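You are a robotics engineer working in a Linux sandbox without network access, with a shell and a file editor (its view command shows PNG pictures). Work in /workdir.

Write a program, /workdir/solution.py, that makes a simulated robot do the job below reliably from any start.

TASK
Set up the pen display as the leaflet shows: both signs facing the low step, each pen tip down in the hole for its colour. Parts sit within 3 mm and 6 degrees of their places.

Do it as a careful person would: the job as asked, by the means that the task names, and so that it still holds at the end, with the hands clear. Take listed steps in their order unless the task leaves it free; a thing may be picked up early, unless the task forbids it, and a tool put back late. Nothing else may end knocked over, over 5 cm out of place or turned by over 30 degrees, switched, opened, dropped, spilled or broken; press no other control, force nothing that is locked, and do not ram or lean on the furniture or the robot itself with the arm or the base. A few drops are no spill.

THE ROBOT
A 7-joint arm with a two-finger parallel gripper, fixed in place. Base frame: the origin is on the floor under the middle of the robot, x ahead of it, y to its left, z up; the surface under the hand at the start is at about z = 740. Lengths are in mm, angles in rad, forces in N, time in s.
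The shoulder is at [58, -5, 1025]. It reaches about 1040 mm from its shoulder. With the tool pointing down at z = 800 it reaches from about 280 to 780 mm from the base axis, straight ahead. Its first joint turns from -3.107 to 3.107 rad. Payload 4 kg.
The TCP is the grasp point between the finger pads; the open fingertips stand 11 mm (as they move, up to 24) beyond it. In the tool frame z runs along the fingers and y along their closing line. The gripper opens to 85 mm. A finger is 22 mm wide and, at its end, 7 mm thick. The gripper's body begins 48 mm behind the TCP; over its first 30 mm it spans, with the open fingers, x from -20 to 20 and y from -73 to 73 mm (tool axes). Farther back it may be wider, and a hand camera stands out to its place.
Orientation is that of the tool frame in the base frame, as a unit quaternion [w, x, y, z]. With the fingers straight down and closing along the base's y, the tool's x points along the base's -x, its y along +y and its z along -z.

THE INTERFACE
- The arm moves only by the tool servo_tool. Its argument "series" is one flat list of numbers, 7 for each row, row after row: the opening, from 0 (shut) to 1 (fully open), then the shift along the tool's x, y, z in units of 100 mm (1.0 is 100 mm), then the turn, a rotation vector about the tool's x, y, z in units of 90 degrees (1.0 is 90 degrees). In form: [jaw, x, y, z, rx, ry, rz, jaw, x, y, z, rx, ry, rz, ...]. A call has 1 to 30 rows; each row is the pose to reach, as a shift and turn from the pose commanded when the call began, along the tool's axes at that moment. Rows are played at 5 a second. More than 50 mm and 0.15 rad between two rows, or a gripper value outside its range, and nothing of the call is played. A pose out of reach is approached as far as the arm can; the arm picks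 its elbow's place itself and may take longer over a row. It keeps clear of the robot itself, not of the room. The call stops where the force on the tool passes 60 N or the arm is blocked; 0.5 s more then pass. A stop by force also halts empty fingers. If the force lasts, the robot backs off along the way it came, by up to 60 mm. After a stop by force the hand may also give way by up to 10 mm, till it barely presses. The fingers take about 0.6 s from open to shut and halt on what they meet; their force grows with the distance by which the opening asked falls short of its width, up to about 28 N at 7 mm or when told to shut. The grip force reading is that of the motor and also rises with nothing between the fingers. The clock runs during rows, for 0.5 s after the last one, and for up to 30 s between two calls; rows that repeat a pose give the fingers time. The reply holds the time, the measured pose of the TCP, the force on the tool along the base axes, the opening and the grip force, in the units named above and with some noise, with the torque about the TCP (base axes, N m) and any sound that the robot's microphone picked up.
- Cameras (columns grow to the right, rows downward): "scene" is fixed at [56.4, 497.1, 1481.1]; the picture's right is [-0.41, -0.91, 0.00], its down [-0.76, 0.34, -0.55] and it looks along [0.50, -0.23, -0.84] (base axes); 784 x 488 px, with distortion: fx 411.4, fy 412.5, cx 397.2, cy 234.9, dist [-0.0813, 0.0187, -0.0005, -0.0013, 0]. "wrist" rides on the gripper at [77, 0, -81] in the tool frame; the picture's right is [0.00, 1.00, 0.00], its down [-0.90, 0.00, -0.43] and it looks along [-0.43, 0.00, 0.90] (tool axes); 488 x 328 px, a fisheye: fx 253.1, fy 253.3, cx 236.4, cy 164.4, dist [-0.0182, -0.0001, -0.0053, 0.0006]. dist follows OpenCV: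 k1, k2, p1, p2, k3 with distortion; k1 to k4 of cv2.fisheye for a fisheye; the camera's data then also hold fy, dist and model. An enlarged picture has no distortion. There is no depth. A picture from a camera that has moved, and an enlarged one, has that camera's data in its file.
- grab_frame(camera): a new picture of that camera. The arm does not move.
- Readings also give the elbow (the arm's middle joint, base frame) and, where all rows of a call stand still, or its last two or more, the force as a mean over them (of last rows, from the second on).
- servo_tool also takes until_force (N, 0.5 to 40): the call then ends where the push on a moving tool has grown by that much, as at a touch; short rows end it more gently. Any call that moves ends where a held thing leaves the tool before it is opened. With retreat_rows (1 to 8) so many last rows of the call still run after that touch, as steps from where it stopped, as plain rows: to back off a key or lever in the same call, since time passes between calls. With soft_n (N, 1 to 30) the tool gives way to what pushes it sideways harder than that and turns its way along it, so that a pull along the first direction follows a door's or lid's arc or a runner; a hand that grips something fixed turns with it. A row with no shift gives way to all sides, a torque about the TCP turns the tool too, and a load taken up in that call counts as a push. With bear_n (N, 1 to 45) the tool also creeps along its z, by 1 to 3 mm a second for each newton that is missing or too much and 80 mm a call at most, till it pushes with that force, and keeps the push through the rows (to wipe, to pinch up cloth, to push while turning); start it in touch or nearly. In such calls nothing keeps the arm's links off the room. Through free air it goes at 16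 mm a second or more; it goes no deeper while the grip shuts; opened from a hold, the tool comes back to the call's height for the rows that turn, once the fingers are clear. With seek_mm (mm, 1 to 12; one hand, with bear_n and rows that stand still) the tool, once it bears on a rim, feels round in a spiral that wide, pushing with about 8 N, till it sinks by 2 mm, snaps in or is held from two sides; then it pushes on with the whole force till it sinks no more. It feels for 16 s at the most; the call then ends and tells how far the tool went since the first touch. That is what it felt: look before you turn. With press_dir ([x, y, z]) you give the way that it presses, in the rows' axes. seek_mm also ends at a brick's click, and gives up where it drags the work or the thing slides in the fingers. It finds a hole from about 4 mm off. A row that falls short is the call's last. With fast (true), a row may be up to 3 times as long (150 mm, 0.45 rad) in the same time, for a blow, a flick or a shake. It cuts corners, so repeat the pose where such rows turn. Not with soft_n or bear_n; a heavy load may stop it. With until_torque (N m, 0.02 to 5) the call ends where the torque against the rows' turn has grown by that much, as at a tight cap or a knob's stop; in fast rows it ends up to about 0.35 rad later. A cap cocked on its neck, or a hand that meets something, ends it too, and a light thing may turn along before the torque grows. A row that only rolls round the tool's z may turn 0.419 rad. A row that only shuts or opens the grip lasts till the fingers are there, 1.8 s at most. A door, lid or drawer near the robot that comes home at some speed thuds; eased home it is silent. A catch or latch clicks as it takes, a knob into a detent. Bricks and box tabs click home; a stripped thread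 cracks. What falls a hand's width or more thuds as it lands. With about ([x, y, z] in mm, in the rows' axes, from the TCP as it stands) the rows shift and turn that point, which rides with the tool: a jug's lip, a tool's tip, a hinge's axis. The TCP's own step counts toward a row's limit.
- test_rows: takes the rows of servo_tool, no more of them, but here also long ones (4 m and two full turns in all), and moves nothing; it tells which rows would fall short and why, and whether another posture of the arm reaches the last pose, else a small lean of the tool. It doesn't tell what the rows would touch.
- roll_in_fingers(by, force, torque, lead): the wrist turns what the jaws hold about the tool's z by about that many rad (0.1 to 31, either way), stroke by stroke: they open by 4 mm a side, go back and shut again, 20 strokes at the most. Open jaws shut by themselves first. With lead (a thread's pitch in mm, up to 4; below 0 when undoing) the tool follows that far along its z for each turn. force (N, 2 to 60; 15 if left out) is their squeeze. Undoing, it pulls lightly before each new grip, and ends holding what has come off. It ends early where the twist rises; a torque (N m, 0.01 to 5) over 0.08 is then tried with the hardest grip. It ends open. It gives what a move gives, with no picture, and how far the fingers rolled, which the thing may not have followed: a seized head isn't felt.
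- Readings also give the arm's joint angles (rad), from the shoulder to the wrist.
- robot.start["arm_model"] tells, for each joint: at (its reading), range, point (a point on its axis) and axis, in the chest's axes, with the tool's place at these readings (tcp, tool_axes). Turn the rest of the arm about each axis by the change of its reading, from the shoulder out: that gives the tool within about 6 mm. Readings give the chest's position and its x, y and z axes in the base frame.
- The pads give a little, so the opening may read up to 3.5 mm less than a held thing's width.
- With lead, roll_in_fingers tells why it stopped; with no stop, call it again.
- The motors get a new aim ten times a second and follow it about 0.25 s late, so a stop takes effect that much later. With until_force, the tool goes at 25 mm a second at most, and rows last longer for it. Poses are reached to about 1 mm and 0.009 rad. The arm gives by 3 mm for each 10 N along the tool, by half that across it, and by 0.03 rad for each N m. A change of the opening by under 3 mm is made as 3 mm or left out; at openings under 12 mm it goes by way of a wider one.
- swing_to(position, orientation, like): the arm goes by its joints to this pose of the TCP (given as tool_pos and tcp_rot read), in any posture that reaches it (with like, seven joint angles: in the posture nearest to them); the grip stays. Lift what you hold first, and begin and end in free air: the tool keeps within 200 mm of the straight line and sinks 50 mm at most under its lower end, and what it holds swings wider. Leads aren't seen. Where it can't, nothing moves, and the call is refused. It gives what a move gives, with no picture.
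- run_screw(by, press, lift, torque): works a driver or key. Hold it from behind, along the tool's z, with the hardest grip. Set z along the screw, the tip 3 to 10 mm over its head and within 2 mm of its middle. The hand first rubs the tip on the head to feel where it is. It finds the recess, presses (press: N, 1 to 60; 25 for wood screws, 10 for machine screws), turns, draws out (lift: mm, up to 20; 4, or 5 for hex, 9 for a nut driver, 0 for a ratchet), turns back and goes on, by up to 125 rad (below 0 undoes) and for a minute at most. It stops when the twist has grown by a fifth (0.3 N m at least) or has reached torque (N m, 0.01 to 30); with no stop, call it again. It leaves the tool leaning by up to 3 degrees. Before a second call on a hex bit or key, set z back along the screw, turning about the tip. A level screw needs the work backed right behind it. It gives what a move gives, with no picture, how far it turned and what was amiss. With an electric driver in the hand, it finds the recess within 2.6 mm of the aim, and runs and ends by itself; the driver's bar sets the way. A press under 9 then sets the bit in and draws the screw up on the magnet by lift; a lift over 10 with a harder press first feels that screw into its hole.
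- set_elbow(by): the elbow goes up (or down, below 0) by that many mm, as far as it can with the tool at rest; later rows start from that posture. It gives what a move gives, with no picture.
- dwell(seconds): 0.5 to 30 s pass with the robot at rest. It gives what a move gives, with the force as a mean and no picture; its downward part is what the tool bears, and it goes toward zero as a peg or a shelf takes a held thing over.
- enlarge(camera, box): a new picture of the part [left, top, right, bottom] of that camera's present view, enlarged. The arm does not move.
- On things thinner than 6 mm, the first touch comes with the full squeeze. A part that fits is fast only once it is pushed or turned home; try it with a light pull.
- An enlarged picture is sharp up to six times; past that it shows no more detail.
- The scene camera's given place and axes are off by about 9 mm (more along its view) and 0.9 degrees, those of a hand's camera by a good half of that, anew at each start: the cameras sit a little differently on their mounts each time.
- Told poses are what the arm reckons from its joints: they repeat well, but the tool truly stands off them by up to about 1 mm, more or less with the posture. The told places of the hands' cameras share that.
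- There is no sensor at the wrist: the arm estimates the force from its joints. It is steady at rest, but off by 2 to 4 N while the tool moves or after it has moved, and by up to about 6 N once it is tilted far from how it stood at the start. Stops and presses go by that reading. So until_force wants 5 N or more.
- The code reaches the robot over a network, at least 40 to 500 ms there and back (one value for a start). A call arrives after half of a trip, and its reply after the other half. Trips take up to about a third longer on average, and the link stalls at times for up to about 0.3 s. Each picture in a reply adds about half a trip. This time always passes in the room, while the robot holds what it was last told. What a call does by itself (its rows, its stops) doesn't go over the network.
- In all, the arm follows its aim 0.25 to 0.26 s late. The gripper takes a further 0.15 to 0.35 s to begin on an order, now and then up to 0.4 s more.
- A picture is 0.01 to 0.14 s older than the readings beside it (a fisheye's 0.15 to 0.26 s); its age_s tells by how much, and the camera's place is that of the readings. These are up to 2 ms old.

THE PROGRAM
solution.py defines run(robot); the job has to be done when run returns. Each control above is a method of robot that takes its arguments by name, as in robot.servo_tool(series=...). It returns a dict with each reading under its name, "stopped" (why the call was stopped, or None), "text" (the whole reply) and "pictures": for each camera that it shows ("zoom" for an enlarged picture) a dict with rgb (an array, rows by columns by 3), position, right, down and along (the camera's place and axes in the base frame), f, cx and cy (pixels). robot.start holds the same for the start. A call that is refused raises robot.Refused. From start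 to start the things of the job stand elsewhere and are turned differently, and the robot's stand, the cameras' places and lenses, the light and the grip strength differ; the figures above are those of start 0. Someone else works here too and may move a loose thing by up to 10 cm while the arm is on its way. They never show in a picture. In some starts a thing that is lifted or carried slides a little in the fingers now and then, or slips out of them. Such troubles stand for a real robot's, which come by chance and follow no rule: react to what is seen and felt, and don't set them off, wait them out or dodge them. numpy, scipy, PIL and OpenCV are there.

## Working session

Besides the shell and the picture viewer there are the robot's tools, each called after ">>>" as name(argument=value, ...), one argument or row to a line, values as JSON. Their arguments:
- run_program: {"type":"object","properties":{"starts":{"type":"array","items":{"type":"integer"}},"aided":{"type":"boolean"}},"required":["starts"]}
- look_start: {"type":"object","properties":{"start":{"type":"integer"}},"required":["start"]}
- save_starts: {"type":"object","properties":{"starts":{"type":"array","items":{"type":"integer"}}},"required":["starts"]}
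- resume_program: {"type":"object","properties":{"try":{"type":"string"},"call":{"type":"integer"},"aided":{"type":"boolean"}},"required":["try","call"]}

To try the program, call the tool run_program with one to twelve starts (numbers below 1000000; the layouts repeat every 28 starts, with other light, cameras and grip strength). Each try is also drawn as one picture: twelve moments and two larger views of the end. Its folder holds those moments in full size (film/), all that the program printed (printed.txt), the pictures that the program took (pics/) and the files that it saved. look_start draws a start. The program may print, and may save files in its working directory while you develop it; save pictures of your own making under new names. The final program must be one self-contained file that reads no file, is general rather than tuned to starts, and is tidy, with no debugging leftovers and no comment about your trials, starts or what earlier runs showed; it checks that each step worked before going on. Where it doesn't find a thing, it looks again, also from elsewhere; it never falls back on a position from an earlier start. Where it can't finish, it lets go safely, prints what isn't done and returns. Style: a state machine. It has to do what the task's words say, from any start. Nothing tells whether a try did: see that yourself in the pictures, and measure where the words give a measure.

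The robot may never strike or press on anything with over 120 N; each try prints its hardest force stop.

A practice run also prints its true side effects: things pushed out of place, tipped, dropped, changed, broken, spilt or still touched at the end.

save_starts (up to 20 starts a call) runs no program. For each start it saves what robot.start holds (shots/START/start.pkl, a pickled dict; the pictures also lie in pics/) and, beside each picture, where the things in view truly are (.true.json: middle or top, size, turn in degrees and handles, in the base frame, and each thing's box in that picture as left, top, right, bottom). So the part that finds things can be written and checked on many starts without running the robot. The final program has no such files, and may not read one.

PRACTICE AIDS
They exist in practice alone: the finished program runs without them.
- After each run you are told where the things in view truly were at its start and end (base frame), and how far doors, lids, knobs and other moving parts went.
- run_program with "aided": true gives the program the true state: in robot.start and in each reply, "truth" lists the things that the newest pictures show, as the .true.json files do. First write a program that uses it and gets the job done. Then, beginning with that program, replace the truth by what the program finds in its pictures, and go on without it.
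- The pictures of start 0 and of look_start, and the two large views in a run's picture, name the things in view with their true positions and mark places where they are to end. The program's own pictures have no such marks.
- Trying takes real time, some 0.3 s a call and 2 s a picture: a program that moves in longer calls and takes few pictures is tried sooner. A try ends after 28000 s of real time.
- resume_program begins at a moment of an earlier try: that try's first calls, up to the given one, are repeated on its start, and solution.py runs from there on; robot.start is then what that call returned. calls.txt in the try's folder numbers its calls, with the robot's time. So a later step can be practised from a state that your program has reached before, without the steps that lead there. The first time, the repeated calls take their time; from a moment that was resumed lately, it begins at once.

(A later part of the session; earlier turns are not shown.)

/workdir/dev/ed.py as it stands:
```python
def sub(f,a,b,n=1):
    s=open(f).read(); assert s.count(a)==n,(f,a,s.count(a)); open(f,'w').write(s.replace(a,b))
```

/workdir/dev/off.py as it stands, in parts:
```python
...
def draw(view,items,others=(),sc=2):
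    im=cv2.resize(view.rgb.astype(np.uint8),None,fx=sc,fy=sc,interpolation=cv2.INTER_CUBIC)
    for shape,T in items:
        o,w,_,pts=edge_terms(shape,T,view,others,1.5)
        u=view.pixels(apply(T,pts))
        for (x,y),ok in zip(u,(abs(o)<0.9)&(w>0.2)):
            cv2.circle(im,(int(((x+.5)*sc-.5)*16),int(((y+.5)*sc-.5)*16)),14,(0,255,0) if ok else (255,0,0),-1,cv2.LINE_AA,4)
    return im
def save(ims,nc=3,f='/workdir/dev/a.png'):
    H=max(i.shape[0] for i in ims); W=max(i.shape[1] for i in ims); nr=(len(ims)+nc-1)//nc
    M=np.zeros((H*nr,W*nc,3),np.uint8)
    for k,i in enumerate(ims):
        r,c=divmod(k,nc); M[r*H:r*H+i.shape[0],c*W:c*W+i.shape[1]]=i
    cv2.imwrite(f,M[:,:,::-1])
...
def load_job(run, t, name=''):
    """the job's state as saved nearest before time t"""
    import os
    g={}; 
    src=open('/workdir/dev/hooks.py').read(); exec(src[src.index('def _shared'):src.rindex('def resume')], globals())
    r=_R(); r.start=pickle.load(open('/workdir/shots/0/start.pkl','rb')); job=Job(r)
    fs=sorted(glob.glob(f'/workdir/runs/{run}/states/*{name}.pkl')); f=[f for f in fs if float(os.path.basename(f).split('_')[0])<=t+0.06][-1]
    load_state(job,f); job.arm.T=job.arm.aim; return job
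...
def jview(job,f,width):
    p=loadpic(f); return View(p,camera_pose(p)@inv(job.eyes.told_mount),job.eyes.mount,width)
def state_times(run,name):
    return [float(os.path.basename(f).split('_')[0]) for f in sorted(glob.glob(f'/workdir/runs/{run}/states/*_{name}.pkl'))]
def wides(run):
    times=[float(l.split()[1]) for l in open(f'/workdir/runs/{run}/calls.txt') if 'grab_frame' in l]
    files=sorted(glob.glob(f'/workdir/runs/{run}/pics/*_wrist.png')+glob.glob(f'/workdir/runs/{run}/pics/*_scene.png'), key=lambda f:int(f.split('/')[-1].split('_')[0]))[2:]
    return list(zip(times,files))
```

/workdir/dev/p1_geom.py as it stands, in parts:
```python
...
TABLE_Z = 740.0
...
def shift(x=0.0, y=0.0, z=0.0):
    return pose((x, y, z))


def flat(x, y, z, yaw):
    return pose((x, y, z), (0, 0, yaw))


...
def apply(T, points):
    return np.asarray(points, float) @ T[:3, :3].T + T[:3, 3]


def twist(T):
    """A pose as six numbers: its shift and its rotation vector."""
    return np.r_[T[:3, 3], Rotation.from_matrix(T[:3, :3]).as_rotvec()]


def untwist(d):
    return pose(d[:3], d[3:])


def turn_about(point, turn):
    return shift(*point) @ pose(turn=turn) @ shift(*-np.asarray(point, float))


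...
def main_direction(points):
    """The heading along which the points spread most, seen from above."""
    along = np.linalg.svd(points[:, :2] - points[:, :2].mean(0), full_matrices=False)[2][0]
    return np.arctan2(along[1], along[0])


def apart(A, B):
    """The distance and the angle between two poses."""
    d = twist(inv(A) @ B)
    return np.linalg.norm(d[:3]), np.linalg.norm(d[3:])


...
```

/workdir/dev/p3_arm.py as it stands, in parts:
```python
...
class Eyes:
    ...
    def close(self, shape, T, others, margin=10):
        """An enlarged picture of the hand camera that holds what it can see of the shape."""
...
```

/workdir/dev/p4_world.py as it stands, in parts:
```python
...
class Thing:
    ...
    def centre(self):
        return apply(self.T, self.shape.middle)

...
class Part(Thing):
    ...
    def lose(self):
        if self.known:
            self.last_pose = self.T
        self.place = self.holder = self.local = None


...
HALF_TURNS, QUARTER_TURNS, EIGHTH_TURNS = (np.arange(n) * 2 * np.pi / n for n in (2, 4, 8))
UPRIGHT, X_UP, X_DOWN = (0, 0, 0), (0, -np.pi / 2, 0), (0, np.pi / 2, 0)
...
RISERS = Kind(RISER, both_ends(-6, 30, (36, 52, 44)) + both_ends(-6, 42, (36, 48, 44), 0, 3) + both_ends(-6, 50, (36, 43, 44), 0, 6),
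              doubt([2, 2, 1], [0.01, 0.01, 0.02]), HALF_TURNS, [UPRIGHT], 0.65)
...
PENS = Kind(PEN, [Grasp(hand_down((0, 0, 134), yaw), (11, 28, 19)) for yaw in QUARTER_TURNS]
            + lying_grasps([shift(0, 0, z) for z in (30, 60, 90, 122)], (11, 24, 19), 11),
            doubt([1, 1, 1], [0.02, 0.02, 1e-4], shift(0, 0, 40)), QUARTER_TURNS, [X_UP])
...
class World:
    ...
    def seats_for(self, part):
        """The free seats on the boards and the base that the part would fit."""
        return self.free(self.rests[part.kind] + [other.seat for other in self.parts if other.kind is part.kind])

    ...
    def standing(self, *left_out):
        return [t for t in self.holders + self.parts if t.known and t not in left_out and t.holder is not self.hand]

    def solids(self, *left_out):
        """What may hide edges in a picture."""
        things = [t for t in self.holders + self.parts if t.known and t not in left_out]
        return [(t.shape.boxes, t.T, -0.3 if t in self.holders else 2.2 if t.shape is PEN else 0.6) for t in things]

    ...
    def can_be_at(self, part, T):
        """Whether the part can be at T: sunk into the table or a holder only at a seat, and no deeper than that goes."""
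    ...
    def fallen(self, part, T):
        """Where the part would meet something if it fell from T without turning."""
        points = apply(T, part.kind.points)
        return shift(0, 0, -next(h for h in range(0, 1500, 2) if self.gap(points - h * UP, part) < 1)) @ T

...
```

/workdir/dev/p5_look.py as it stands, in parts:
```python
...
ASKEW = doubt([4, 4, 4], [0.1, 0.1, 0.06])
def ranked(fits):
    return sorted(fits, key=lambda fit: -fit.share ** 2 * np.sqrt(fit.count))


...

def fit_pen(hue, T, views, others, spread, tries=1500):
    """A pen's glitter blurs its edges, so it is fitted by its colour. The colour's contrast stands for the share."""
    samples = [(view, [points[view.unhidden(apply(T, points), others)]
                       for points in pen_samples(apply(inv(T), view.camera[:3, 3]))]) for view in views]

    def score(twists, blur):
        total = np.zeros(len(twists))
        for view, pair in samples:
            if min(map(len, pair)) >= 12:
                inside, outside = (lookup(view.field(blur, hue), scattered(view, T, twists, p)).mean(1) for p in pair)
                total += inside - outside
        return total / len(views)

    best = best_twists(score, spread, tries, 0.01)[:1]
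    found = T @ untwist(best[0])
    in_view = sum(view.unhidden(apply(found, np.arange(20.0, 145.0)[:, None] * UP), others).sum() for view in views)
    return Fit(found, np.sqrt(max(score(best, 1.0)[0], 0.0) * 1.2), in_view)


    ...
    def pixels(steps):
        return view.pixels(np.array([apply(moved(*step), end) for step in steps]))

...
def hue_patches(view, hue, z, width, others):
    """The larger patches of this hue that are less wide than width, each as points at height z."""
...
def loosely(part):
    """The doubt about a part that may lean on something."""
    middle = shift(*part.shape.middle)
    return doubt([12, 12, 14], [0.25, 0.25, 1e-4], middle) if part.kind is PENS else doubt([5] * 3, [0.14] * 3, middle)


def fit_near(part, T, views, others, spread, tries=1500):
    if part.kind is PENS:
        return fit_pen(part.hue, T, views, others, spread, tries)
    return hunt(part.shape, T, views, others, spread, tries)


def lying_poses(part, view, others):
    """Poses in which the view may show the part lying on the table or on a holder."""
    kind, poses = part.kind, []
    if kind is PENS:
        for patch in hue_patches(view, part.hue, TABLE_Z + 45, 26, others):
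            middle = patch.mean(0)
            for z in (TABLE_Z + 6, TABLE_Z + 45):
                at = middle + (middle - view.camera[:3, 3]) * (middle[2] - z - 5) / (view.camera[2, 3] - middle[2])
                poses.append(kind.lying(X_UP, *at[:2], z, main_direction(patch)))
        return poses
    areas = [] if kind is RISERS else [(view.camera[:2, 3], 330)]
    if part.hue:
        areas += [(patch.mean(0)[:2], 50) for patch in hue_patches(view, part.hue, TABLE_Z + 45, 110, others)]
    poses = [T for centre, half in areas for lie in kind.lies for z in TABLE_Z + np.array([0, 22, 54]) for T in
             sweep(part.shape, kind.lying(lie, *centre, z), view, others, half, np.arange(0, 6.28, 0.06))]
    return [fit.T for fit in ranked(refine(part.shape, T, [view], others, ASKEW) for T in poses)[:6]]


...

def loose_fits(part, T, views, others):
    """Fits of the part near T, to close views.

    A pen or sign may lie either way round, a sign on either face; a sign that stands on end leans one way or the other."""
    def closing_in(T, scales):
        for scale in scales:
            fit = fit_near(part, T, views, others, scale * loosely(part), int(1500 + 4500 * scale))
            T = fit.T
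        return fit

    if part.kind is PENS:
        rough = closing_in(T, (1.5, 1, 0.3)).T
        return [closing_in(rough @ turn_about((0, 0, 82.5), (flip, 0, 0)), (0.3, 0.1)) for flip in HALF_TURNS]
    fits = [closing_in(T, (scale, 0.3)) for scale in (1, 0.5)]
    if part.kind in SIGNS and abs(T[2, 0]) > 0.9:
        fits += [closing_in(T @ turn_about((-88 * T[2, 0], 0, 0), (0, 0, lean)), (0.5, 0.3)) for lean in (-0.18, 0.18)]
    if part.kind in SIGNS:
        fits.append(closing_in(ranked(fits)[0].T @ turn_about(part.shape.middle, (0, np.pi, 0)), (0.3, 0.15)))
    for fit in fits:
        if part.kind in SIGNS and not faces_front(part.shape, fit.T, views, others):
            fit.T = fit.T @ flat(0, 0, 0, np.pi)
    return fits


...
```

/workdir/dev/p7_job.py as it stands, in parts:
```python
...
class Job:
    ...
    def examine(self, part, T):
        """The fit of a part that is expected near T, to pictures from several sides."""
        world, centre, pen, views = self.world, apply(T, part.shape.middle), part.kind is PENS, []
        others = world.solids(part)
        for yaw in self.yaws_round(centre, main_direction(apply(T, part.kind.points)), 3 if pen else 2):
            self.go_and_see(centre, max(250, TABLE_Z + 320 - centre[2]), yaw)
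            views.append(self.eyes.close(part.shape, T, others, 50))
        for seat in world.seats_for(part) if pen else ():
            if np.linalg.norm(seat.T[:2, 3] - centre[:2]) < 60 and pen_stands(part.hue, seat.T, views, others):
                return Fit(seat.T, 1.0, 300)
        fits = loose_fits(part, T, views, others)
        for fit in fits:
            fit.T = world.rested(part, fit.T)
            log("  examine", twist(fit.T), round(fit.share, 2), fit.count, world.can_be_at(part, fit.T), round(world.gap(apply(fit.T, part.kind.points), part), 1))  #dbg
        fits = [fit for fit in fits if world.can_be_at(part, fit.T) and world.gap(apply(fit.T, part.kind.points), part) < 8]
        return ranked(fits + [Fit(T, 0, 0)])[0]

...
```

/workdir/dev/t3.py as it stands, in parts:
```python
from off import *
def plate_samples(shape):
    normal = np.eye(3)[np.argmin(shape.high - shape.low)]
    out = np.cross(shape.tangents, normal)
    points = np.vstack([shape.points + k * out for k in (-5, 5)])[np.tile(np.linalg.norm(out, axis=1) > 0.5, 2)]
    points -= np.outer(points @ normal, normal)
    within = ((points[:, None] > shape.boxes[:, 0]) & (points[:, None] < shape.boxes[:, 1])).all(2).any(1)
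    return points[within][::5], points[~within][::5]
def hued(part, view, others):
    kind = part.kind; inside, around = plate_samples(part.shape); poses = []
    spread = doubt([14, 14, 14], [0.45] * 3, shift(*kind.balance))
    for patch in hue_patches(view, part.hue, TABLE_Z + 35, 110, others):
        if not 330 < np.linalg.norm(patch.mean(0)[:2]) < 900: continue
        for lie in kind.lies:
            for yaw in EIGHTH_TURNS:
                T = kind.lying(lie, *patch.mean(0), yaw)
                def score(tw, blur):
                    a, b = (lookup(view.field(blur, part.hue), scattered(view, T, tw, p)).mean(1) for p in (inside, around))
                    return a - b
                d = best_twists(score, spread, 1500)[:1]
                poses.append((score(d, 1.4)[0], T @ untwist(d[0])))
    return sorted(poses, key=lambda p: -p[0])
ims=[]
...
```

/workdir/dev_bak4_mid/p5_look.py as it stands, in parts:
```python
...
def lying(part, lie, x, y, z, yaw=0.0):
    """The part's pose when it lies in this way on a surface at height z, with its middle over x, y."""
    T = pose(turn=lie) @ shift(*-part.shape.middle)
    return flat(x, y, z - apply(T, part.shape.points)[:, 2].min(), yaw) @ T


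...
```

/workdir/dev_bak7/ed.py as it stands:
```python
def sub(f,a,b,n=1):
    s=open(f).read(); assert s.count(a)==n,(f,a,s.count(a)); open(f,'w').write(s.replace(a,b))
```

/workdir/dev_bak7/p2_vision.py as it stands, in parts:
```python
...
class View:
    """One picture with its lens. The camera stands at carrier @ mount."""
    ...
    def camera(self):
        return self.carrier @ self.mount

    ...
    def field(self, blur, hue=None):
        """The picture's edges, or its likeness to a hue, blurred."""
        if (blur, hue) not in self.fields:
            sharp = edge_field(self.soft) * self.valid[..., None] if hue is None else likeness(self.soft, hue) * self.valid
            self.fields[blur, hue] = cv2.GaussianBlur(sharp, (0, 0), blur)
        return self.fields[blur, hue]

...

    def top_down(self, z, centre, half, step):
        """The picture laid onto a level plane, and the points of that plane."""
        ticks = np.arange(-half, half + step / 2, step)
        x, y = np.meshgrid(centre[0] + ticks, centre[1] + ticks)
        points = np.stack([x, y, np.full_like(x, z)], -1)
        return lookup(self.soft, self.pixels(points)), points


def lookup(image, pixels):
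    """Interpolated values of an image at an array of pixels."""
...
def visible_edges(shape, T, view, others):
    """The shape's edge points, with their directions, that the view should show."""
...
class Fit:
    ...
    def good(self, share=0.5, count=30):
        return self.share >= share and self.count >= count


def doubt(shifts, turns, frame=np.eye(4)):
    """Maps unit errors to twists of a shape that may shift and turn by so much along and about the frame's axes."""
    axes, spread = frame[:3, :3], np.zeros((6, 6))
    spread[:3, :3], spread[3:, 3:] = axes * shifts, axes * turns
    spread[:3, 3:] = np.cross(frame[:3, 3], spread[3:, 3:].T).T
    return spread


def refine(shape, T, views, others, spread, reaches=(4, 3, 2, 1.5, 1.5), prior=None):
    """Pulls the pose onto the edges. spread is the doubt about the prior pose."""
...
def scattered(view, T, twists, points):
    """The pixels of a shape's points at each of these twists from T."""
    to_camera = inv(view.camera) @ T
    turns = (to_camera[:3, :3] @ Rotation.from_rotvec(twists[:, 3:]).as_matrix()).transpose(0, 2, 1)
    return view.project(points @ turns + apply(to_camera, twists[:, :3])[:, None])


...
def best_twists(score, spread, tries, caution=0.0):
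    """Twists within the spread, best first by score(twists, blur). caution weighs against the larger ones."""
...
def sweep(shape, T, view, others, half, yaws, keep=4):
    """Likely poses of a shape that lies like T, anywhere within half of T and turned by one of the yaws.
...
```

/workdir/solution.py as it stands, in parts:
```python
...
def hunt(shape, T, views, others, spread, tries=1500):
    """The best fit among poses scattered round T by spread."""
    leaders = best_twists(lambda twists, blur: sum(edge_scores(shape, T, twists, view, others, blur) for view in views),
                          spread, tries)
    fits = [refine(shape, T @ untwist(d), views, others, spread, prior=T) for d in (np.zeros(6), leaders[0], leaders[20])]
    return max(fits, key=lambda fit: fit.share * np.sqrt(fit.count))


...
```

```bash
cd /workdir/dev && for r in 033_start108 033_start111; do echo == $r; grep -E "search|guesses|examine|TROUBLE|locate|VERDICT" /workdir/runs/$r/log.txt | sed 's/  */ /g' | cut -c1-200 | head -70; done
```

```text
== 033_start108
[86] search riser J [ 0.2 0.6 -0. 1. 0. 1.5 -2.7]
 guesses [([290.7, 524.0, 758.3, -0.0, -0.0, 0.8], 0.98, 245), ([290.7, 524.0, 758.3, -0.0, -0.0, 0.8], 0.98, 245), ([290.6, 524.4, 759.8, 0.0, -0.0, -2.3], 0.97, 242), ([291.2, 525.8, 761.6, 0.1, 0.0
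 examine [290.025 524.102 756.937 0. 0. 0.811] 0.96 480 True 0.0
 examine [290.025 524.102 756.937 0. 0. 0.811] 0.96 480 True 0.0
TROUBLE injected slip 146.3 10.0 None
[165] search left side J [ 0.9 0.8 -1.2 1. 0.7 1.7 1.5]
 guesses [([305.3, 520.8, 800.5, 0.7, 1.6, -0.5], 0.88, 270), ([305.3, 520.7, 800.4, 0.7, 1.6, -0.5], 0.87, 267)]
 examine [304.107 520.78 797.278 0.659 1.641 -0.537] 0.84 714 True -1.5
 examine [304.112 520.748 797.442 0.656 1.642 -0.54 ] 0.85 717 True -1.3
[268] locate left side J [ 0.2 0.9 -1.1 1.6 -0.1 0.8 1.5]
 examine [237.198 568.675 757.792 -0. 0.003 2.38 ] 0.85 738 True -8.8
 examine [237.2 568.678 757.793 -0. 0.003 2.38 ] 0.84 735 True -8.8
TROUBLE injected slip 347.2 10.0 None
[364] search right side J [ 1. 0.7 -0.8 1. 0.4 1.6 1.7]
 guesses []
 guesses [([137.8, 404.5, 765.0, -1.8, -0.8, -1.8], 0.71, 145)]
 examine [141.881 400.327 753.939 -1.707 -0.676 -1.734] 0.46 127 False -9.0
 examine [143.765 402.003 759.969 -1.726 -0.771 -1.771] 0.5 279 True -2.9
 guesses [([141.8, 405.6, 767.8, -1.7, -0.8, -1.8], 0.67, 191), ([401.3, 287.5, 765.0, 0.1, -0.0, -2.1], 0.65, 72)]
 examine [141.748 407.482 769.028 -1.744 -0.747 -1.744] 0.34 188 True -2.2
 examine [144.778 403.211 752.507 -1.574 -0.674 -1.863] 0.5 278 False -8.5
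 examine [392.936 261.744 758.109 -0.13 -0.303 -1.752] 0.36 192 False -11.9
 examine [419.219 272.479 766.98 0.033 -0.272 -2.077] 0.32 218 False -11.9
 guesses [([258.1, -55.2, 797.0, 0.6, 1.5, -0.6], 0.6, 258), ([316.8, 98.5, 800.5, 1.7, -0.9, 1.6], 0.54, 266), ([389.7, 296.0, 765.6, -0.2, -0.1, -2.1], 0.53, 177)]
 examine [273.052 -51.587 798.427 0.669 1.486 -0.546] 0.4 367 True 30.0
 examine [270.931 -48.744 790.283 0.636 1.366 -0.563] 0.38 360 True 30.0
 examine [300.943 80.408 832.826 2.122 -0.927 1.389] 0.33 259 True 14.4
 examine [304.57 89.351 798.89 1.856 -0.843 1.742] 0.35 308 True 30.0
 examine [400.513 248.92 782.024 -0.377 -0.62 -2.138] 0.28 245 False -7.0
 examine [409.036 285.01 765.132 -0.115 -0.379 -2.033] 0.38 206 False -12.0
 guesses [([251.9, 441.4, 765.3, -1.8, 0.7, 1.8], 0.63, 148), ([261.6, 431.9, 765.6, -1.7, 0.8, 1.8], 0.58, 138)]
 examine [250.986 436.866 754.624 -1.659 0.795 1.854] 0.34 95 False -9.0
 examine [251.762 439.386 757.277 -1.673 0.75 1.836] 0.3 115 False -6.6
 examine [265.973 433.89 765.003 -1.749 0.813 1.855] 0.35 189 True -8.4
 examine [266.033 434.273 766.327 -1.759 0.813 1.848] 0.34 196 True -9.0
TROUBLE it is nowhere to be seen 637.5 16.0 None
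[659] search right side J [ 1.2 0.7 -0.4 0.8 0.3 1.7 -0.2]
 guesses []
 guesses [([40.6, 522.4, 762.6, 1.7, -0.6, 1.9], 0.52, 200), ([189.6, 381.4, 769.1, -1.8, 0.8, 1.8], 0.52, 176)]
 examine [ 71.027 551.761 743.618 1.439 -0.673 2.01 ] 0.51 272 False -9.0
 examine [ 37.088 521.577 757.624 1.609 -0.47 1.917] 0.3 227 False -7.9
 examine [188.803 375.641 761.276 -1.651 0.896 1.92 ] 0.26 163 False -9.0
 examine [189.329 378.198 768.226 -1.746 0.848 1.849] 0.27 186 True -3.9
 guesses [([228.6, 397.7, 766.1, -1.8, 0.7, 1.8], 0.64, 185), ([141.8, 406.0, 767.4, -1.7, -0.7, -1.8], 0.63, 177)]
 examine [230.933 399.399 763.819 -1.783 0.608 1.707] 0.49 269 False -4.2
 examine [231.031 399.167 763.313 -1.783 0.607 1.706] 0.48 262 False -4.6
 examine [140.428 398.934 787.053 -1.963 -0.72 -1.508] 0.34 196 False -9.0
 examine [145.771 404.544 755.964 -1.615 -0.701 -1.837] 0.51 290 False -5.8
 guesses [([256.1, -57.6, 799.9, 0.8, 1.4, -0.3], 0.56, 234), ([263.4, 462.0, 775.4, -0.1, 0.1, -1.4], 0.67, 31)]
 examine [270.361 -40.203 791.637 0.859 1.252 -0.293] 0.42 364 True 22.1
 examine [258.174 -49.728 797.274 0.742 1.382 -0.441] 0.36 327 True 30.0
 examine [296.825 432.671 763.755 0.025 -0.346 -1.094] 0.29 196 True -1.7
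 examine [275.947 470.586 771.47 0.078 -0.033 -1.381] 0.3 263 False -3.5
 guesses [([125.6, 406.2, 800.3, -1.9, -0.8, -1.7], 0.5, 233), ([116.0, 378.0, 765.2, -1.8, -0.8, -1.7], 0.51, 157)]
 examine [137.328 394.905 824.499 -2.033 -1.208 -1.557] 0.26 211 True 3.5
 examine [139.089 401.396 801.168 -1.862 -0.777 -1.651] 0.29 226 True 4.0
 examine [118.05 375.835 758.563 -1.757 -0.667 -1.687] 0.31 131 False -8.3
 examine [115.737 373.094 772.95 -1.865 -0.8 -1.65 ] 0.39 220 False -9.0
TROUBLE it is nowhere to be seen 952.2 22.0 None
[974] search right side J [ 1.3 0.7 -0.1 0.8 0.1 1.7 0.5]
 guesses [([221.8, 412.0, 768.2, -1.8, 0.7, 1.7], 0.59, 168), ([277.4, 505.7, 796.8, -1.8, 0.8, 1.8], 0.51, 175)]
 examine [221.605 407.946 759.142 -1.773 0.669 1.752] 0.43 219 False -4.4
 examine [221.106 408.462 763. -1.78 0.619 1.716] 0.44 240 False -3.8
 examine [279.182 500.888 787.791 -1.783 0.511 1.639] 0.26 230 True -14.5
 examine [276.478 502.759 790.694 -1.784 0.471 1.61 ] 0.27 236 True -12.5
 guesses []
 guesses [([141.9, 405.6, 766.5, -1.7, -0.7, -1.7], 0.65, 184), ([395.1, 290.8, 764.9, -0.0, -0.0, -2.1], 0.51, 32)]
 examine [138.14 395.616 769.963 -1.782 -0.589 -1.608] 0.32 192 False -6.7
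 examine [145.561 404.036 754.17 -1.606 -0.688 -1.841] 0.52 274 False -7.4
 examine [390.158 265.574 764.189 -0.13 -0.368 -2.104] 0.45 288 False -12.0
== 033_start111
[90] search riser J [ 0.4 0.6 0.5 1. -0.3 1.6 -2.4]
 guesses [([322.7, 459.6, 760.0, 0.0, -0.0, -2.3], 0.95, 238), ([322.4, 458.6, 759.2, -0.0, -0.0, 0.8], 0.95, 237), ([295.0, 430.0, 760.8, -0.0, -0.0, 0.8], 0.55, 153)]
 examine [321.109 458.563 757.232 -0. 0. -2.32 ] 0.82 408 True 0.0
 examine [321.109 458.562 757.232 -0. 0. -2.32 ] 0.82 408 True 0.0
TROUBLE injected slip 147.6 10.0 None
[165] search left side J [ 1. 0.6 -0.7 1. 0.4 1.6 1.5]
 guesses [([244.8, 532.2, 770.1, 0.8, 1.1, -0.9], 0.98, 327), ([244.8, 532.2, 770.1, 0.8, 1.1, -0.9], 0.98, 327), ([244.3, 532.7, 772.2, 0.8, 1.1, -0.9], 0.98, 327), ([244.3, 532.7, 772.2, 0.8, 1.1, -
 examine [244.66 532.035 769.584 0.809 1.051 -0.898] 0.84 822 True -0.1
 examine [244.66 532.038 769.58 0.809 1.051 -0.899] 0.85 826 True -0.1
[305] locate left side J [ 0.5 0.7 -0.3 1.8 -1. 1. -0.8]
 examine [252.47 549.347 757.943 0.003 0.003 2.324] 0.83 722 True -8.3
 examine [252.467 549.346 757.942 0.003 0.003 2.324] 0.83 721 True -8.3
TROUBLE injected slip 385.5 10.0 None
[403] search right side J [ 0.9 0.7 -0.9 1. 0.6 1.7 1. ]
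 guesses [([233.3, 563.6, 776.2, -0.2, 0.1, -1.4], 0.52, 245)]
 examine [219.618 572.691 780.494 -0.227 0.42 -1.64 ] 0.21 199 False -6.2
 examine [234.357 559.45 776.424 -0.186 0.075 -1.378] 0.21 197 True -2.2
 guesses [([140.4, 512.7, 785.5, -0.6, 1.4, 0.6], 0.55, 242), ([52.2, 514.2, 766.0, 1.8, -0.8, 1.8], 0.51, 199), ([167.9, 539.1, 796.0, -0.6, 1.5, 0.5], 0.51, 183), ([263.5, 551.7, 770.7, 0.0, -0.3, -
 examine [126.357 506.144 800.55 -0.584 1.553 0.609] 0.3 282 True 19.8
 examine [134.476 514.671 776.664 -0.539 1.262 0.582] 0.21 192 True -3.3
 examine [ 56.768 511.391 763.848 1.711 -0.354 1.588] 0.3 180 False -9.0
 examine [ 49.811 506.136 750.901 1.625 -0.455 1.845] 0.29 186 False -9.0
 examine [165.99 543.151 799.112 -0.623 1.486 0.55 ] 0.22 194 True 20.8
 examine [165.554 543.543 798.959 -0.622 1.504 0.554] 0.24 205 True 20.7
 guesses [([227.1, 389.7, 760.2, -1.7, 0.7, 1.7], 0.66, 211), ([236.7, 379.7, 760.2, -1.7, 0.7, 1.8], 0.65, 211), ([90.9, 533.2, 763.3, 1.7, -0.8, 1.8], 0.64, 211), ([214.5, 400.7, 800.6, -1.8, 0.7, 1
 examine [228.633 389.863 757.16 -1.754 0.698 1.706] 0.54 220 False -7.6
 examine [228.528 390.009 757.775 -1.755 0.69 1.701] 0.51 225 False -7.5
 examine [229.044 388.521 755.87 -1.746 0.688 1.704] 0.59 214 False -8.2
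 examine [235.766 380.903 761.946 -1.752 0.604 1.644] 0.43 197 False -10.6
 examine [ 91.257 534.853 756.258 1.742 -0.795 1.764] 0.57 228 False -7.8
 examine [ 91.246 534.596 757.269 1.674 -0.733 1.795] 0.46 272 False -4.4
 guesses [([409.9, 219.3, 800.6, 0.6, -1.6, 0.7], 0.57, 188), ([283.0, 134.3, 796.5, 0.5, 1.5, -0.7], 0.52, 217), ([239.3, 566.9, 771.1, -0.0, -0.0, -1.6], 0.54, 38)]
 examine [400.299 237.778 807.414 0.539 -1.774 0.872] 0.32 261 True -2.8
 examine [399.136 231.427 803.811 0.698 -1.597 0.743] 0.28 232 True -3.0
 examine [275.983 129.245 788.449 0.745 1.148 -0.318] 0.22 205 True 21.4
 examine [273.422 129.43 802.83 0.537 1.493 -0.488] 0.26 253 True 30.0
 examine [276.368 567.869 774.532 0.488 -0.2 -1.642] 0.24 177 True -8.6
 examine [244.231 569.184 772.693 0.051 -0.01 -1.618] 0.24 223 True -0.6
 guesses []
TROUBLE it is nowhere to be seen 677.0 15.9 None
[727] search right side J [ 1. 0.8 -1. 0.9 0.6 1.7 0.8]
 guesses [([240.6, 564.6, 772.3, -0.1, -0.0, -1.5], 0.57, 237), ([59.5, 432.4, 767.6, -0.6, 1.5, 0.6], 0.51, 195)]
 examine [279.829 568.887 765.193 0.422 -0.194 -1.627] 0.22 163 False -8.8
 examine [235.957 564.322 772.874 -0.174 0.031 -1.458] 0.24 220 True -3.9
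 examine [ 60.852 432.473 777.447 -0.682 1.636 0.539] 0.43 247 False -9.0
 examine [ 60.805 432.223 776.665 -0.685 1.621 0.537] 0.37 183 False -8.9
 guesses [([141.1, 513.8, 787.7, -0.6, 1.4, 0.6], 0.52, 226), ([198.8, 367.1, 764.5, -1.7, 0.7, 1.8], 0.53, 176), ([168.4, 540.3, 799.8, -0.6, 1.5, 0.5], 0.52, 183), ([122.1, 367.7, 765.1, -1.7, -0.7,
 examine [134.049 513.026 772.677 -0.546 1.309 0.599] 0.23 193 True -4.0
 examine [138.641 510.414 776.6 -0.596 1.263 0.586] 0.24 225 True -3.7
 examine [177.194 362.841 772.215 -1.693 0.834 1.867] 0.27 219 True -4.0
 examine [197.254 362.666 761.788 -1.661 0.738 1.804] 0.22 152 True -3.9
 examine [165.478 543.051 797.526 -0.604 1.472 0.564] 0.25 215 True 20.0
 examine [165.129 543.285 797.369 -0.609 1.483 0.564] 0.25 214 True 20.0
 guesses [([226.9, 389.8, 760.6, -1.7, 0.7, 1.8], 0.67, 229), ([90.7, 533.5, 762.2, 1.8, -0.8, 1.7], 0.64, 210), ([214.7, 400.7, 800.7, -1.8, 0.7, 1.7], 0.57, 273), ([103.9, 538.3, 796.5, 1.7, -0.8, 1
 examine [229.678 388.671 754.99 -1.746 0.733 1.732] 0.6 271 False -6.4
 examine [229.108 389.104 758.511 -1.743 0.674 1.697] 0.44 216 False -6.2
 examine [ 90.817 535.044 754.609 1.744 -0.764 1.747] 0.69 310 False -7.0
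 examine [ 91.356 534.446 757.71 1.738 -0.812 1.78 ] 0.48 234 False -6.5
 examine [211. 398.849 824.756 -1.913 1.303 1.716] 0.3 254 True 10.7
 examine [218.808 399.282 805.786 -1.817 0.609 1.587] 0.29 261 True 8.0
 guesses [([410.0, 219.0, 800.8, 0.6, -1.6, 0.6], 0.57, 189), ([563.6, -37.6, 798.9, -0.6, -1.5, -0.7], 0.6, 69), ([238.8, 574.7, 771.3, 0.1, 0.1, -1.8], 0.63, 49)]
 examine [400.038 236.867 808.456 0.546 -1.784 0.856] 0.31 256 True -3.0
 examine [400.139 230.976 802.978 0.775 -1.567 0.833] 0.28 232 True -3.0
 examine [568.135 -47.605 794.409 -0.664 -1.468 -0.683] 0.31 266 False -5.4
 examine [562.585 -41.307 796.262 -0.684 -1.456 -0.661] 0.28 224 False -5.1
 examine [251.959 570.216 771.412 0.221 0.062 -1.55 ] 0.2 161 True -4.2
 examine [233.964 571.393 770.883 0.094 0.129 -1.638] 0.22 186 True -1.7
 guesses [([60.9, 434.6, 766.7, -0.6, 1.5, 0.6], 0.51, 204)]
TROUBLE it is nowhere to be seen 1034.5 22.0 None
[1084] search right side J [ 1.1 0.7 -0.6 0.9 0.4 1.7 0.9]
```

```bash
cd /workdir/dev && python3 - <<'E'
from ed import sub
sub('p2_vision.py','''    def top_down(self, z''','''    def blot(self, shape, T, others):
        """Takes a known shape's edges out of the picture, so that they aren't taken for another's."""
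        points, tangents = visible_edges(shape, T, self, others)
        strokes = self.pixels(apply(T, np.stack([points - 2.2 * tangents, points + 2.2 * tangents], 1)))
        cv2.polylines(self.valid, list(np.round(strokes).astype(np.int32)), False, 0, 2)

    def top_down(self, z''')
sub('p5_look.py','''def lying_poses(part, view, others):''','''def plate_samples(shape):
    """Points on a flat shape's middle plane: some just within its outline, some just outside of it."""
    normal = np.eye(3)[np.argmin(shape.high - shape.low)]
    out = np.cross(shape.tangents, normal)
    points = np.vstack([shape.points + k * out for k in (-5, 5)])[np.tile(np.linalg.norm(out, axis=1) > 0.5, 2)]
    points -= np.outer(points @ normal, normal)
    within = ((points[:, None] > shape.boxes[:, 0]) & (points[:, None] < shape.boxes[:, 1])).all(2).any(1)
    return points[within][::5], points[~within][::5]


def silhouette_poses(part, view, patches):
    """Poses, tilted ones too, at which a flat part would cover one of these patches of its hue."""
    samples, found = plate_samples(part.shape), []
    spread = doubt([14] * 3, [0.45] * 3, shift(*part.kind.balance))
    for T in (part.kind.lying(lie, *patch, yaw) for patch in patches for lie in part.kind.lies for yaw in EIGHTH_TURNS):
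        best = best_twists(lambda twists, blur: contrast(view, part.hue, T, twists, samples, blur), spread, 1500)[:1]
        found.append((contrast(view, part.hue, T, best, samples, 1.4)[0], T @ untwist(best[0])))
    return [T for _, T in sorted(found, key=lambda option: -option[0])[:4]]


def lying_poses(part, view, others):''')
sub('p5_look.py','''def fit_pen(hue, T''','''def contrast(view, hue, T, twists, samples, blur):
    """By how much more the hue shows at a shape's inner samples than at its outer ones, at each of these twists from T."""
    inside, outside = (lookup(view.field(blur, hue), scattered(view, T, twists, points)).mean(1) for points in samples)
    return inside - outside


def fit_pen(hue, T''')
sub('p5_look.py','''        total = np.zeros(len(twists))
        for view, pair in samples:
            if min(map(len, pair)) >= 12:
                inside, outside = (lookup(view.field(blur, hue), scattered(view, T, twists, p)).mean(1) for p in pair)
                total += inside - outside
        return total / len(views)
''','''        return sum((contrast(view, hue, T, twists, pair, blur) for view, pair in samples if min(map(len, pair)) >= 12),
                   np.zeros(len(twists))) / len(views)
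''')
E
grep -n "valid" p*.py
```

```text
p2_vision.py:12:        self.valid = np.ones(self.rgb.shape[:2], np.uint8)
p2_vision.py:14:            self.valid = (cv2.blur(self.rgb.max(2), (3, 3)) > 8).astype(np.uint8)
p2_vision.py:15:        self.valid = cv2.erode(self.valid, np.ones((7, 7), np.uint8), borderValue=0)
p2_vision.py:46:        h, w = self.valid.shape
p2_vision.py:47:        return self.valid[np.clip(pixels[..., 1], 0, h - 1).astype(int), np.clip(pixels[..., 0], 0, w - 1).astype(int)] > 0
p2_vision.py:52:            sharp = edge_field(self.soft) * self.valid[..., None] if hue is None else likeness(self.soft, hue) * self.valid
p2_vision.py:71:        cv2.polylines(self.valid, list(np.round(strokes).astype(np.int32)), False, 0, 2)
p3_arm.py:183:        size = np.array(self.lens.valid.shape[::-1], float)
```

```bash
cd /workdir/dev && python3 - <<'E'
from ed import sub
sub('p2_vision.py','''    def blot(self, shape, T, others):
        """Takes a known shape's edges out of the picture, so that they aren't taken for another's."""
        points, tangents = visible_edges(shape, T, self, others)
        strokes = self.pixels(apply(T, np.stack([points - 2.2 * tangents, points + 2.2 * tangents], 1)))
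        cv2.polylines(self.valid, list(np.round(strokes).astype(np.int32)), False, 0, 2)

''','')
s=open('p5_look.py').read()
a=s.index('def lying_poses'); b=s.index('def loose_fits')
s=s[:a]+'''def unexplained(view, part, world):
    """The view without the other things' edges, which could be taken for the part's."""
    rest = View(view.lens, view.carrier, view.mount, view.width)
    for thing in world.standing(part, *world.pens) if part.kind is not PENS else ():
        points, tangents = visible_edges(thing.shape, thing.T, view, world.solids(part, thing))
        strokes = view.pixels(apply(thing.T, np.stack([points - 2.2 * tangents, points + 2.2 * tangents], 1)))
        cv2.polylines(rest.valid, list(np.round(strokes).astype(np.int32)), False, 0, 2)
    return rest


def poses_by_hue(part, view, others):
    """Poses in which the part would account for a patch of its hue."""
    kind, eye = part.kind, view.camera[:3, 3]
    patches = hue_patches(view, part.hue, TABLE_Z + 40, 26 if kind is PENS else 110, others) if part.hue else []
    if kind is PENS:
        return [kind.lying(X_UP, *(eye + (patch.mean(0) - eye) * (eye[2] - z - 5) / (eye[2] - patch[0, 2]))[:2], z, main_direction(patch))
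                for patch in patches for z in (TABLE_Z + 6, TABLE_Z + 45)]
    middles = [patch.mean(0) for patch in patches if in_reach(patch.mean(0))]
    if kind is RISERS:
        return poses_by_edges(part, view, others, middles, 50)
    return silhouette_poses(part, view, middles)


def poses_by_edges(part, view, others, centres, half):
    """Poses in which the view may show the part lying level, within half of one of the centres."""
    poses = [T for centre in centres for lie in part.kind.lies for z in TABLE_Z + np.array([0, 22, 54]) for T in
             sweep(part.shape, part.kind.lying(lie, *centre[:2], z), view, others, half, np.arange(0, 6.28, 0.06))]
    return [fit.T for fit in ranked(refine(part.shape, T, [view], others, ASKEW) for T in poses)[:6]]


def in_reach(point):
    return 330 < np.linalg.norm(point[:2]) < 900


def guess_poses(part, view, world):
    """Fits of a lost part to the view, best first: lying loose, in a seat or under the place where it was last."""
    others, last, rest = world.solids(part), part.last_pose, unexplained(view, part, world)
    poses = [min((seat.T @ flat(0, 0, 0, spin) for spin in HALF_TURNS), key=lambda T: apart(T, last)[1])
             for seat in world.seats_for(part)]
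    poses += [last] + [world.fallen(part, last @ turn_about(part.kind.balance, (pitch, 0, 0))) for pitch in (0, 0.45, -0.45)]
    poses += poses_by_hue(part, view, others)
    if part.kind not in (PENS, RISERS):
        poses += poses_by_edges(part, rest, others, [view.camera[:3, 3]], 330)
    fits = [fit_near(part, T, [rest], others, loosely(part), 3000) for T in poses]
    return ranked(fit for fit in fits if fit.good(0.5) and world.can_be_at(part, fit.T) and in_reach(apply(fit.T, part.shape.middle)))


'''+s[b:]
open('p5_look.py','w').write(s)
sub('p7_job.py','''            views.append(self.eyes.close(part.shape, T, others, 50))''','''            views.append(unexplained(self.eyes.close(part.shape, T, others, 50), part, world))''')
E
cat > t4.py <<'E'
from off import *
import sys
ims=[]
cases=[(r,t) for r in sys.argv[1:] for t in state_times(r,'search')]
for run,t in cases:
    job=load_job(run,t+0.01,'search'); W=job.world; p=job.part; p.lose()
    if t<100 and run!=sys.argv[1]: continue
    fs=[f for tt,f in wides(run) if tt>t][:1]
    for f in fs:
        v=jview(job,f,16); o=W.solids(p); t0=time.time(); G=guess_poses(p,v,W)
        print(run,t,p.name,'%.1f s'%(time.time()-t0),[(twist(g.T).round(1).tolist(),round(g.share,2),g.count) for g in G[:3]],flush=True)
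        im=draw(v,[(p.shape,g.T) for g in G[:1]],o,1); cv2.putText(im,f'{run[-3:]} {t:.0f} {p.name} '+(f'{G[0].share:.2f}' if G else '-'),(5,20),0,0.6,(255,255,0),2); ims.append(im)
save(ims,4,'/workdir/dev/%s.png'%('a' if '108' in sys.argv[1] else 'b'))
E
(timeout 570 python3 t4.py 033_start108 033_start110 033_start111 033_start112 > /tmp/o1.txt 2>&1 &) ; timeout 570 python3 t4.py 033_start109 033_start113 033_start114 033_start115 033_start116 > /tmp/o2.txt 2>&1; sleep 20; cut -c1-230 /tmp/o1.txt /tmp/o2.txt
```

```text
033_start108 86.1 riser 6.1 s [([290.6, 523.9, 757.1, 0.0, 0.0, 0.8], 0.98, 245), ([290.7, 524.0, 758.4, -0.0, -0.0, 0.8], 0.98, 244), ([290.7, 524.0, 758.4, -0.0, -0.0, 0.8], 0.98, 244)]
033_start108 164.6 left side 60.1 s [([-126.8, 429.5, 797.8, 0.6, 1.5, -0.6], 0.5, 241)]
033_start108 364.1 right side 56.6 s [([314.0, 485.1, 799.2, -1.8, -0.3, -1.6], 0.71, 308), ([313.5, 485.4, 800.7, -1.8, -0.2, -1.6], 0.68, 297), ([435.9, 477.8, 800.8, -0.8, 1.4, 0.6], 0.51, 225)]
033_start108 658.6 right side 50.5 s [([317.1, 483.4, 789.1, -1.9, -0.3, -1.7], 0.8, 344), ([314.0, 485.0, 799.4, -1.8, -0.3, -1.6], 0.72, 315), ([312.6, 485.8, 804.3, -1.8, -0.2, -1.6], 0.71, 308)]
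033_start108 973.6 right side 61.9 s [([315.7, 483.8, 793.6, -1.8, -0.3, -1.6], 0.77, 336), ([314.2, 484.9, 799.2, -1.8, -0.2, -1.6], 0.73, 318)]
033_start110 155.3 left side 49.3 s [([507.9, 586.7, 802.5, -0.6, 1.4, 0.4], 0.55, 263), ([537.3, 668.7, 765.3, 1.5, -0.8, 1.8], 0.53, 261), ([293.7, 370.3, 775.6, 1.0, 1.1, -0.9], 0.61, 149)]
033_start110 364.3 right side 41.8 s [([543.1, 680.5, 768.7, 1.8, -0.9, 1.9], 0.6, 298)]
033_start111 164.8 left side 37.1 s [([243.2, 533.0, 775.6, 0.9, 1.1, -0.8], 0.96, 367), ([244.1, 532.6, 772.5, 0.9, 1.1, -0.8], 0.97, 317), ([244.7, 532.2, 770.2, 0.8, 1.1, -0.9], 0.98, 293)]
033_start111 402.9 right side 49.3 s [([240.1, 566.9, 779.4, -0.2, 0.1, -1.5], 0.55, 240), ([307.3, 510.5, 818.7, 0.5, 2.0, 0.0], 0.59, 177)]
033_start109 84.7 riser 6.0 s [([285.7, 509.6, 758.2, -0.0, -0.0, 0.6], 0.93, 233), ([285.7, 509.6, 758.2, -0.0, -0.0, 0.6], 0.93, 233), ([285.5, 509.7, 759.0, 0.0, -0.0, -2.6], 0.93, 233)]
033_start109 386.8 price sign 39.5 s [([648.5, 185.7, 758.1, -0.1, 0.1, -0.8], 0.99, 230), ([646.9, 183.9, 757.1, -0.2, 0.1, -0.8], 0.98, 224), ([649.1, 185.3, 750.4, -0.1, 0.0, -0.8], 0.97, 179)]
033_start109 525.4 header sign 34.9 s [([678.8, 238.9, 763.3, 1.4, -0.6, -0.6], 0.98, 279), ([678.8, 238.9, 763.3, -0.7, -1.7, 1.8], 0.98, 279), ([644.8, 202.2, 765.5, -1.5, 0.6, -0.6], 0.83, 233)]
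033_start109 627.4 header sign 36.1 s [([438.5, 535.4, 743.1, -1.2, -1.2, 1.2], 0.99, 306), ([438.5, 535.4, 743.1, 1.2, -1.2, -1.2], 0.99, 306), ([437.4, 537.3, 750.8, 1.1, -1.2, -1.2], 0.84, 261)]
033_start109 856.6 header sign 33.0 s [([454.6, 535.7, 741.7, 1.2, -1.1, -1.3], 0.99, 313), ([455.1, 535.8, 742.3, 1.2, -1.2, -1.2], 1.0, 299), ([455.1, 535.8, 742.3, 1.2, -1.2, -1.2], 1.0, 299)]
033_start109 1078.1 header sign 35.1 s [([416.4, 492.6, 798.7, -1.6, -0.6, 0.6], 0.72, 224), ([344.5, 520.9, 841.9, 0.5, -1.8, -1.7], 0.51, 156)]
033_start109 1398.5 header sign 40.3 s [([264.9, 577.5, 837.7, 1.9, 0.6, -1.9], 0.88, 184), ([264.9, 577.5, 837.7, 1.9, 0.6, -1.9], 0.88, 184), ([265.3, 576.7, 839.8, 2.0, 0.4, -2.0], 0.82, 230)]
033_start113 415.3 price sign 39.9 s [([721.1, 269.1, 765.3, 0.7, 1.7, 1.8], 1.0, 292), ([721.1, 269.1, 765.2, -1.4, 0.6, -0.6], 1.0, 292), ([743.3, 292.1, 766.0, -0.7, -1.8, 1.7], 0.89, 256)]
033_start114 396.3 price sign 27.1 s [([583.1, 311.9, 757.8, -0.2, 0.0, -0.5], 0.98, 216), ([585.4, 314.5, 757.2, -0.2, 0.1, -0.5], 0.91, 188), ([350.7, 95.5, 764.8, -1.6, 0.7, -0.6], 0.78, 215)]
033_start114 541.3 header sign 28.3 s [([717.5, 397.7, 754.8, 1.5, -0.3, -0.4], 0.95, 289), ([717.5, 397.7, 754.8, -0.3, -1.9, 2.0], 0.95, 288), ([664.3, 337.2, 761.2, 0.0, -0.0, -0.9], 0.85, 212)]
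033_start115 448.1 riser 4.1 s [([373.4, 513.7, 757.8, -0.0, -0.0, 0.7], 0.95, 224), ([373.3, 513.6, 757.4, -0.0, -0.0, -2.4], 0.95, 197), ([372.8, 515.2, 759.0, 0.0, 0.0, -2.4], 0.91, 215)]
033_start115 565.2 low rail 13.4 s [([182.4, 507.3, 766.5, 0.0, -0.0, -0.9], 1.0, 316), ([182.4, 507.3, 766.5, 0.0, -0.0, -0.9], 1.0, 316), ([182.6, 507.2, 765.4, 0.0, -0.0, -0.9], 1.0, 313)]
033_start115 790.6 high rail 16.7 s [([227.2, 541.1, 766.3, -0.0, -0.0, -0.9], 1.0, 318), ([227.3, 541.0, 765.5, -0.0, 0.0, 2.2], 1.0, 318), ([227.1, 541.1, 766.7, 0.0, 0.0, -0.9], 1.0, 317)]
033_start116 259.5 riser 4.0 s [([510.0, 235.0, 759.0, -0.0, -0.0, 0.2], 0.95, 231), ([509.9, 234.4, 757.7, 0.0, -0.0, -2.9], 0.97, 207), ([511.9, 224.9, 763.8, 0.1, -0.5, -2.9], 0.95, 197)]
033_start116 382.7 low rail 13.6 s [([386.0, 331.3, 764.8, 0.1, -0.1, -1.9], 1.0, 271), ([386.2, 331.5, 769.4, 0.2, -0.2, -1.8], 0.99, 277), ([385.7, 331.2, 765.2, 0.1, -0.1, -1.9], 1.0, 260)]
033_start116 526.4 high rail 21.0 s [([432.3, 338.7, 766.3, 0.1, -0.1, -1.9], 1.0, 299), ([432.3, 338.7, 766.1, 0.1, -0.1, -1.9], 1.0, 298), ([432.7, 338.4, 764.6, -0.1, -0.1, 1.3], 1.0, 297)]
```

```bash
cd /workdir/dev && cat /tmp/o1.txt | tail -4 | cut -c1-230; grep -E "guesses" /workdir/runs/033_start110/log.txt | cut -c1-200; ls -la a.png b.png
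```

```text
033_start110 155.3 left side 49.3 s [([507.9, 586.7, 802.5, -0.6, 1.4, 0.4], 0.55, 263), ([537.3, 668.7, 765.3, 1.5, -0.8, 1.8], 0.53, 261), ([293.7, 370.3, 775.6, 1.0, 1.1, -0.9], 0.61, 149)]
033_start110 364.3 right side 41.8 s [([543.1, 680.5, 768.7, 1.8, -0.9, 1.9], 0.6, 298)]
033_start111 164.8 left side 37.1 s [([243.2, 533.0, 775.6, 0.9, 1.1, -0.8], 0.96, 367), ([244.1, 532.6, 772.5, 0.9, 1.1, -0.8], 0.97, 317), ([244.7, 532.2, 770.2, 0.8, 1.1, -0.9], 0.98, 293)]
033_start111 402.9 right side 49.3 s [([240.1, 566.9, 779.4, -0.2, 0.1, -1.5], 0.55, 240), ([307.3, 510.5, 818.7, 0.5, 2.0, 0.0], 0.59, 177)]
  guesses [([305.3, 475.9, 759.7, 0.0, -0.0, -1.7], 0.81, 225), ([307.7, 435.0, 760.7, 0.1, -0.2, -1.7], 0.63, 175), ([315.2, 514.9, 760.0, -0.2, -0.1, 1.5], 0.63, 145), ([301.8, 494.1, 793.7, 0.2, 0.
  guesses [([300.1, 364.1, 762.4, 1.0, 1.2, -1.0], 0.82, 205), ([508.0, 586.8, 802.4, -0.6, 1.4, 0.4], 0.56, 266), ([623.7, 497.5, 802.2, -0.3, 1.6, 0.1], 0.57, 227), ([537.4, 668.6, 765.3, 1.5, -0.8,
  guesses []
  guesses [([407.9, 458.3, 767.4, 1.2, -1.1, 1.7], 0.78, 298), ([235.2, 699.9, 757.1, 0.4, -0.3, 2.0], 0.61, 200), ([449.8, 316.0, 763.0, -0.2, 0.2, 1.0], 0.56, 153)]
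-rw-r--r-- 1 agent agent 1281503 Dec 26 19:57 a.png
-rw-r--r-- 1 agent agent 3829271 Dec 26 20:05 b.png
```

```bash
cd /workdir/dev && cat > t5.py <<'E'
from off import *
ims=[]
for run,t in (('033_start108',164.6),('033_start110',155.3),('033_start110',364.3)):
    job=load_job(run,t+0.01,'search'); W=job.world; p=job.part; p.lose()
    f=[f for tt,f in wides(run) if tt>t][0]
    v=jview(job,f,16); o=W.solids(p); r=unexplained(v,p,W)
    H=poses_by_hue(p,v,o)
    for T in H:
        g=hunt(p.shape,T,[r],o,loosely(p),3000); g2=hunt(p.shape,T,[v],o,loosely(p),3000)
        print(run,t,twist(T),twist(g.T),round(g.share,2),g.count,W.can_be_at(p,g.T),'|',twist(g2.T),round(g2.share,2),g2.count,W.can_be_at(p,g2.T))
    im=draw(v,[(p.shape,H[0])],o,1); ims.append(im); ims.append((r.rgb*(0.4+0.6*r.valid[...,None])).astype(np.uint8))
save(ims,2)
E
python3 t5.py
```

```text
033_start108 164.6 [387.934 469.616 710.168  -0.014  -0.471  -0.583] [396.626 457.876 715.947  -0.108  -0.546  -0.483] 0.38 97 False | [396.619 457.857 715.917  -0.108  -0.546  -0.481] 0.4 100 False
033_start108 164.6 [304.968 520.66  805.921   0.715   1.89   -0.425] [305.262 519.385 805.572   0.744   1.829  -0.432] 0.73 177 False | [305.261 519.63  805.057   0.745   1.825  -0.436] 0.68 210 False
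033_start108 164.6 [304.482 522.668 796.311   0.932   2.187  -0.179] [304.255 522.633 795.542   0.974   2.162  -0.143] 0.52 143 False | [304.073 523.181 794.292   0.956   2.158  -0.156] 0.5 169 False
033_start108 164.6 [401.994 470.232 725.768  -0.073  -0.382  -0.07 ] [398.028 482.626 723.291   0.116  -0.449  -0.225] 0.5 208 False | [397.172 478.404 722.906   0.056  -0.45   -0.249] 0.46 140 False
033_start110 155.3 [292.383 371.672 778.476   1.      1.231  -0.955] [293.718 370.279 775.556   1.038   1.146  -0.889] 0.61 149 True | [298.83  372.081 777.615   1.047   1.205  -1.029] 0.74 192 True
033_start110 155.3 [350.312 303.584 706.022  -0.574   0.586   2.102] [360.565 314.931 698.936  -0.624   0.291   2.083] 0.54 180 False | [343.644 298.208 708.495  -0.399   0.681   2.178] 0.36 87 False
033_start110 155.3 [591.494 570.116 880.919  -2.656   0.78   -1.042] [591.356 567.459 881.4    -2.675   0.747  -1.025] 0.37 78 False | [591.356 567.459 881.4    -2.675   0.747  -1.025] 0.37 78 False
033_start110 155.3 [299.264 380.418 788.127   0.646   1.175  -1.588] [295.831 374.844 784.46    0.587   1.13   -1.595] 0.55 147 True | [295.812 374.98  784.804   0.589   1.131  -1.595] 0.55 155 True
033_start110 364.3 [377.841 300.988 806.384   2.106  -1.504   0.355] [357.758 338.25  788.252   1.936  -1.172   0.79 ] 0.31 45 False | [397.458 308.4   805.469   2.018  -1.293   0.134] 0.38 78 False
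033_start110 364.3 [251.217 210.278 704.289  -0.488  -0.23   -1.402] [263.723 211.817 700.27   -0.434  -0.449  -1.493] 0.51 101 False | [264.449 210.277 700.798  -0.408  -0.413  -1.522] 0.36 85 False
033_start110 364.3 [347.609 170.304 776.676  -0.627   0.436   0.725] [348.493 170.603 776.314  -0.637   0.417   0.686] 0.54 32 False | [366.927 165.321 778.533  -0.803   0.25    0.816] 0.51 80 False
033_start110 364.3 [382.711 280.835 813.906   1.701  -1.977   0.536] [351.196 280.546 821.777   1.593  -2.348   0.956] 0.33 56 False | [385.181 264.88  826.084   1.519  -2.386   0.448] 0.4 64 False
```

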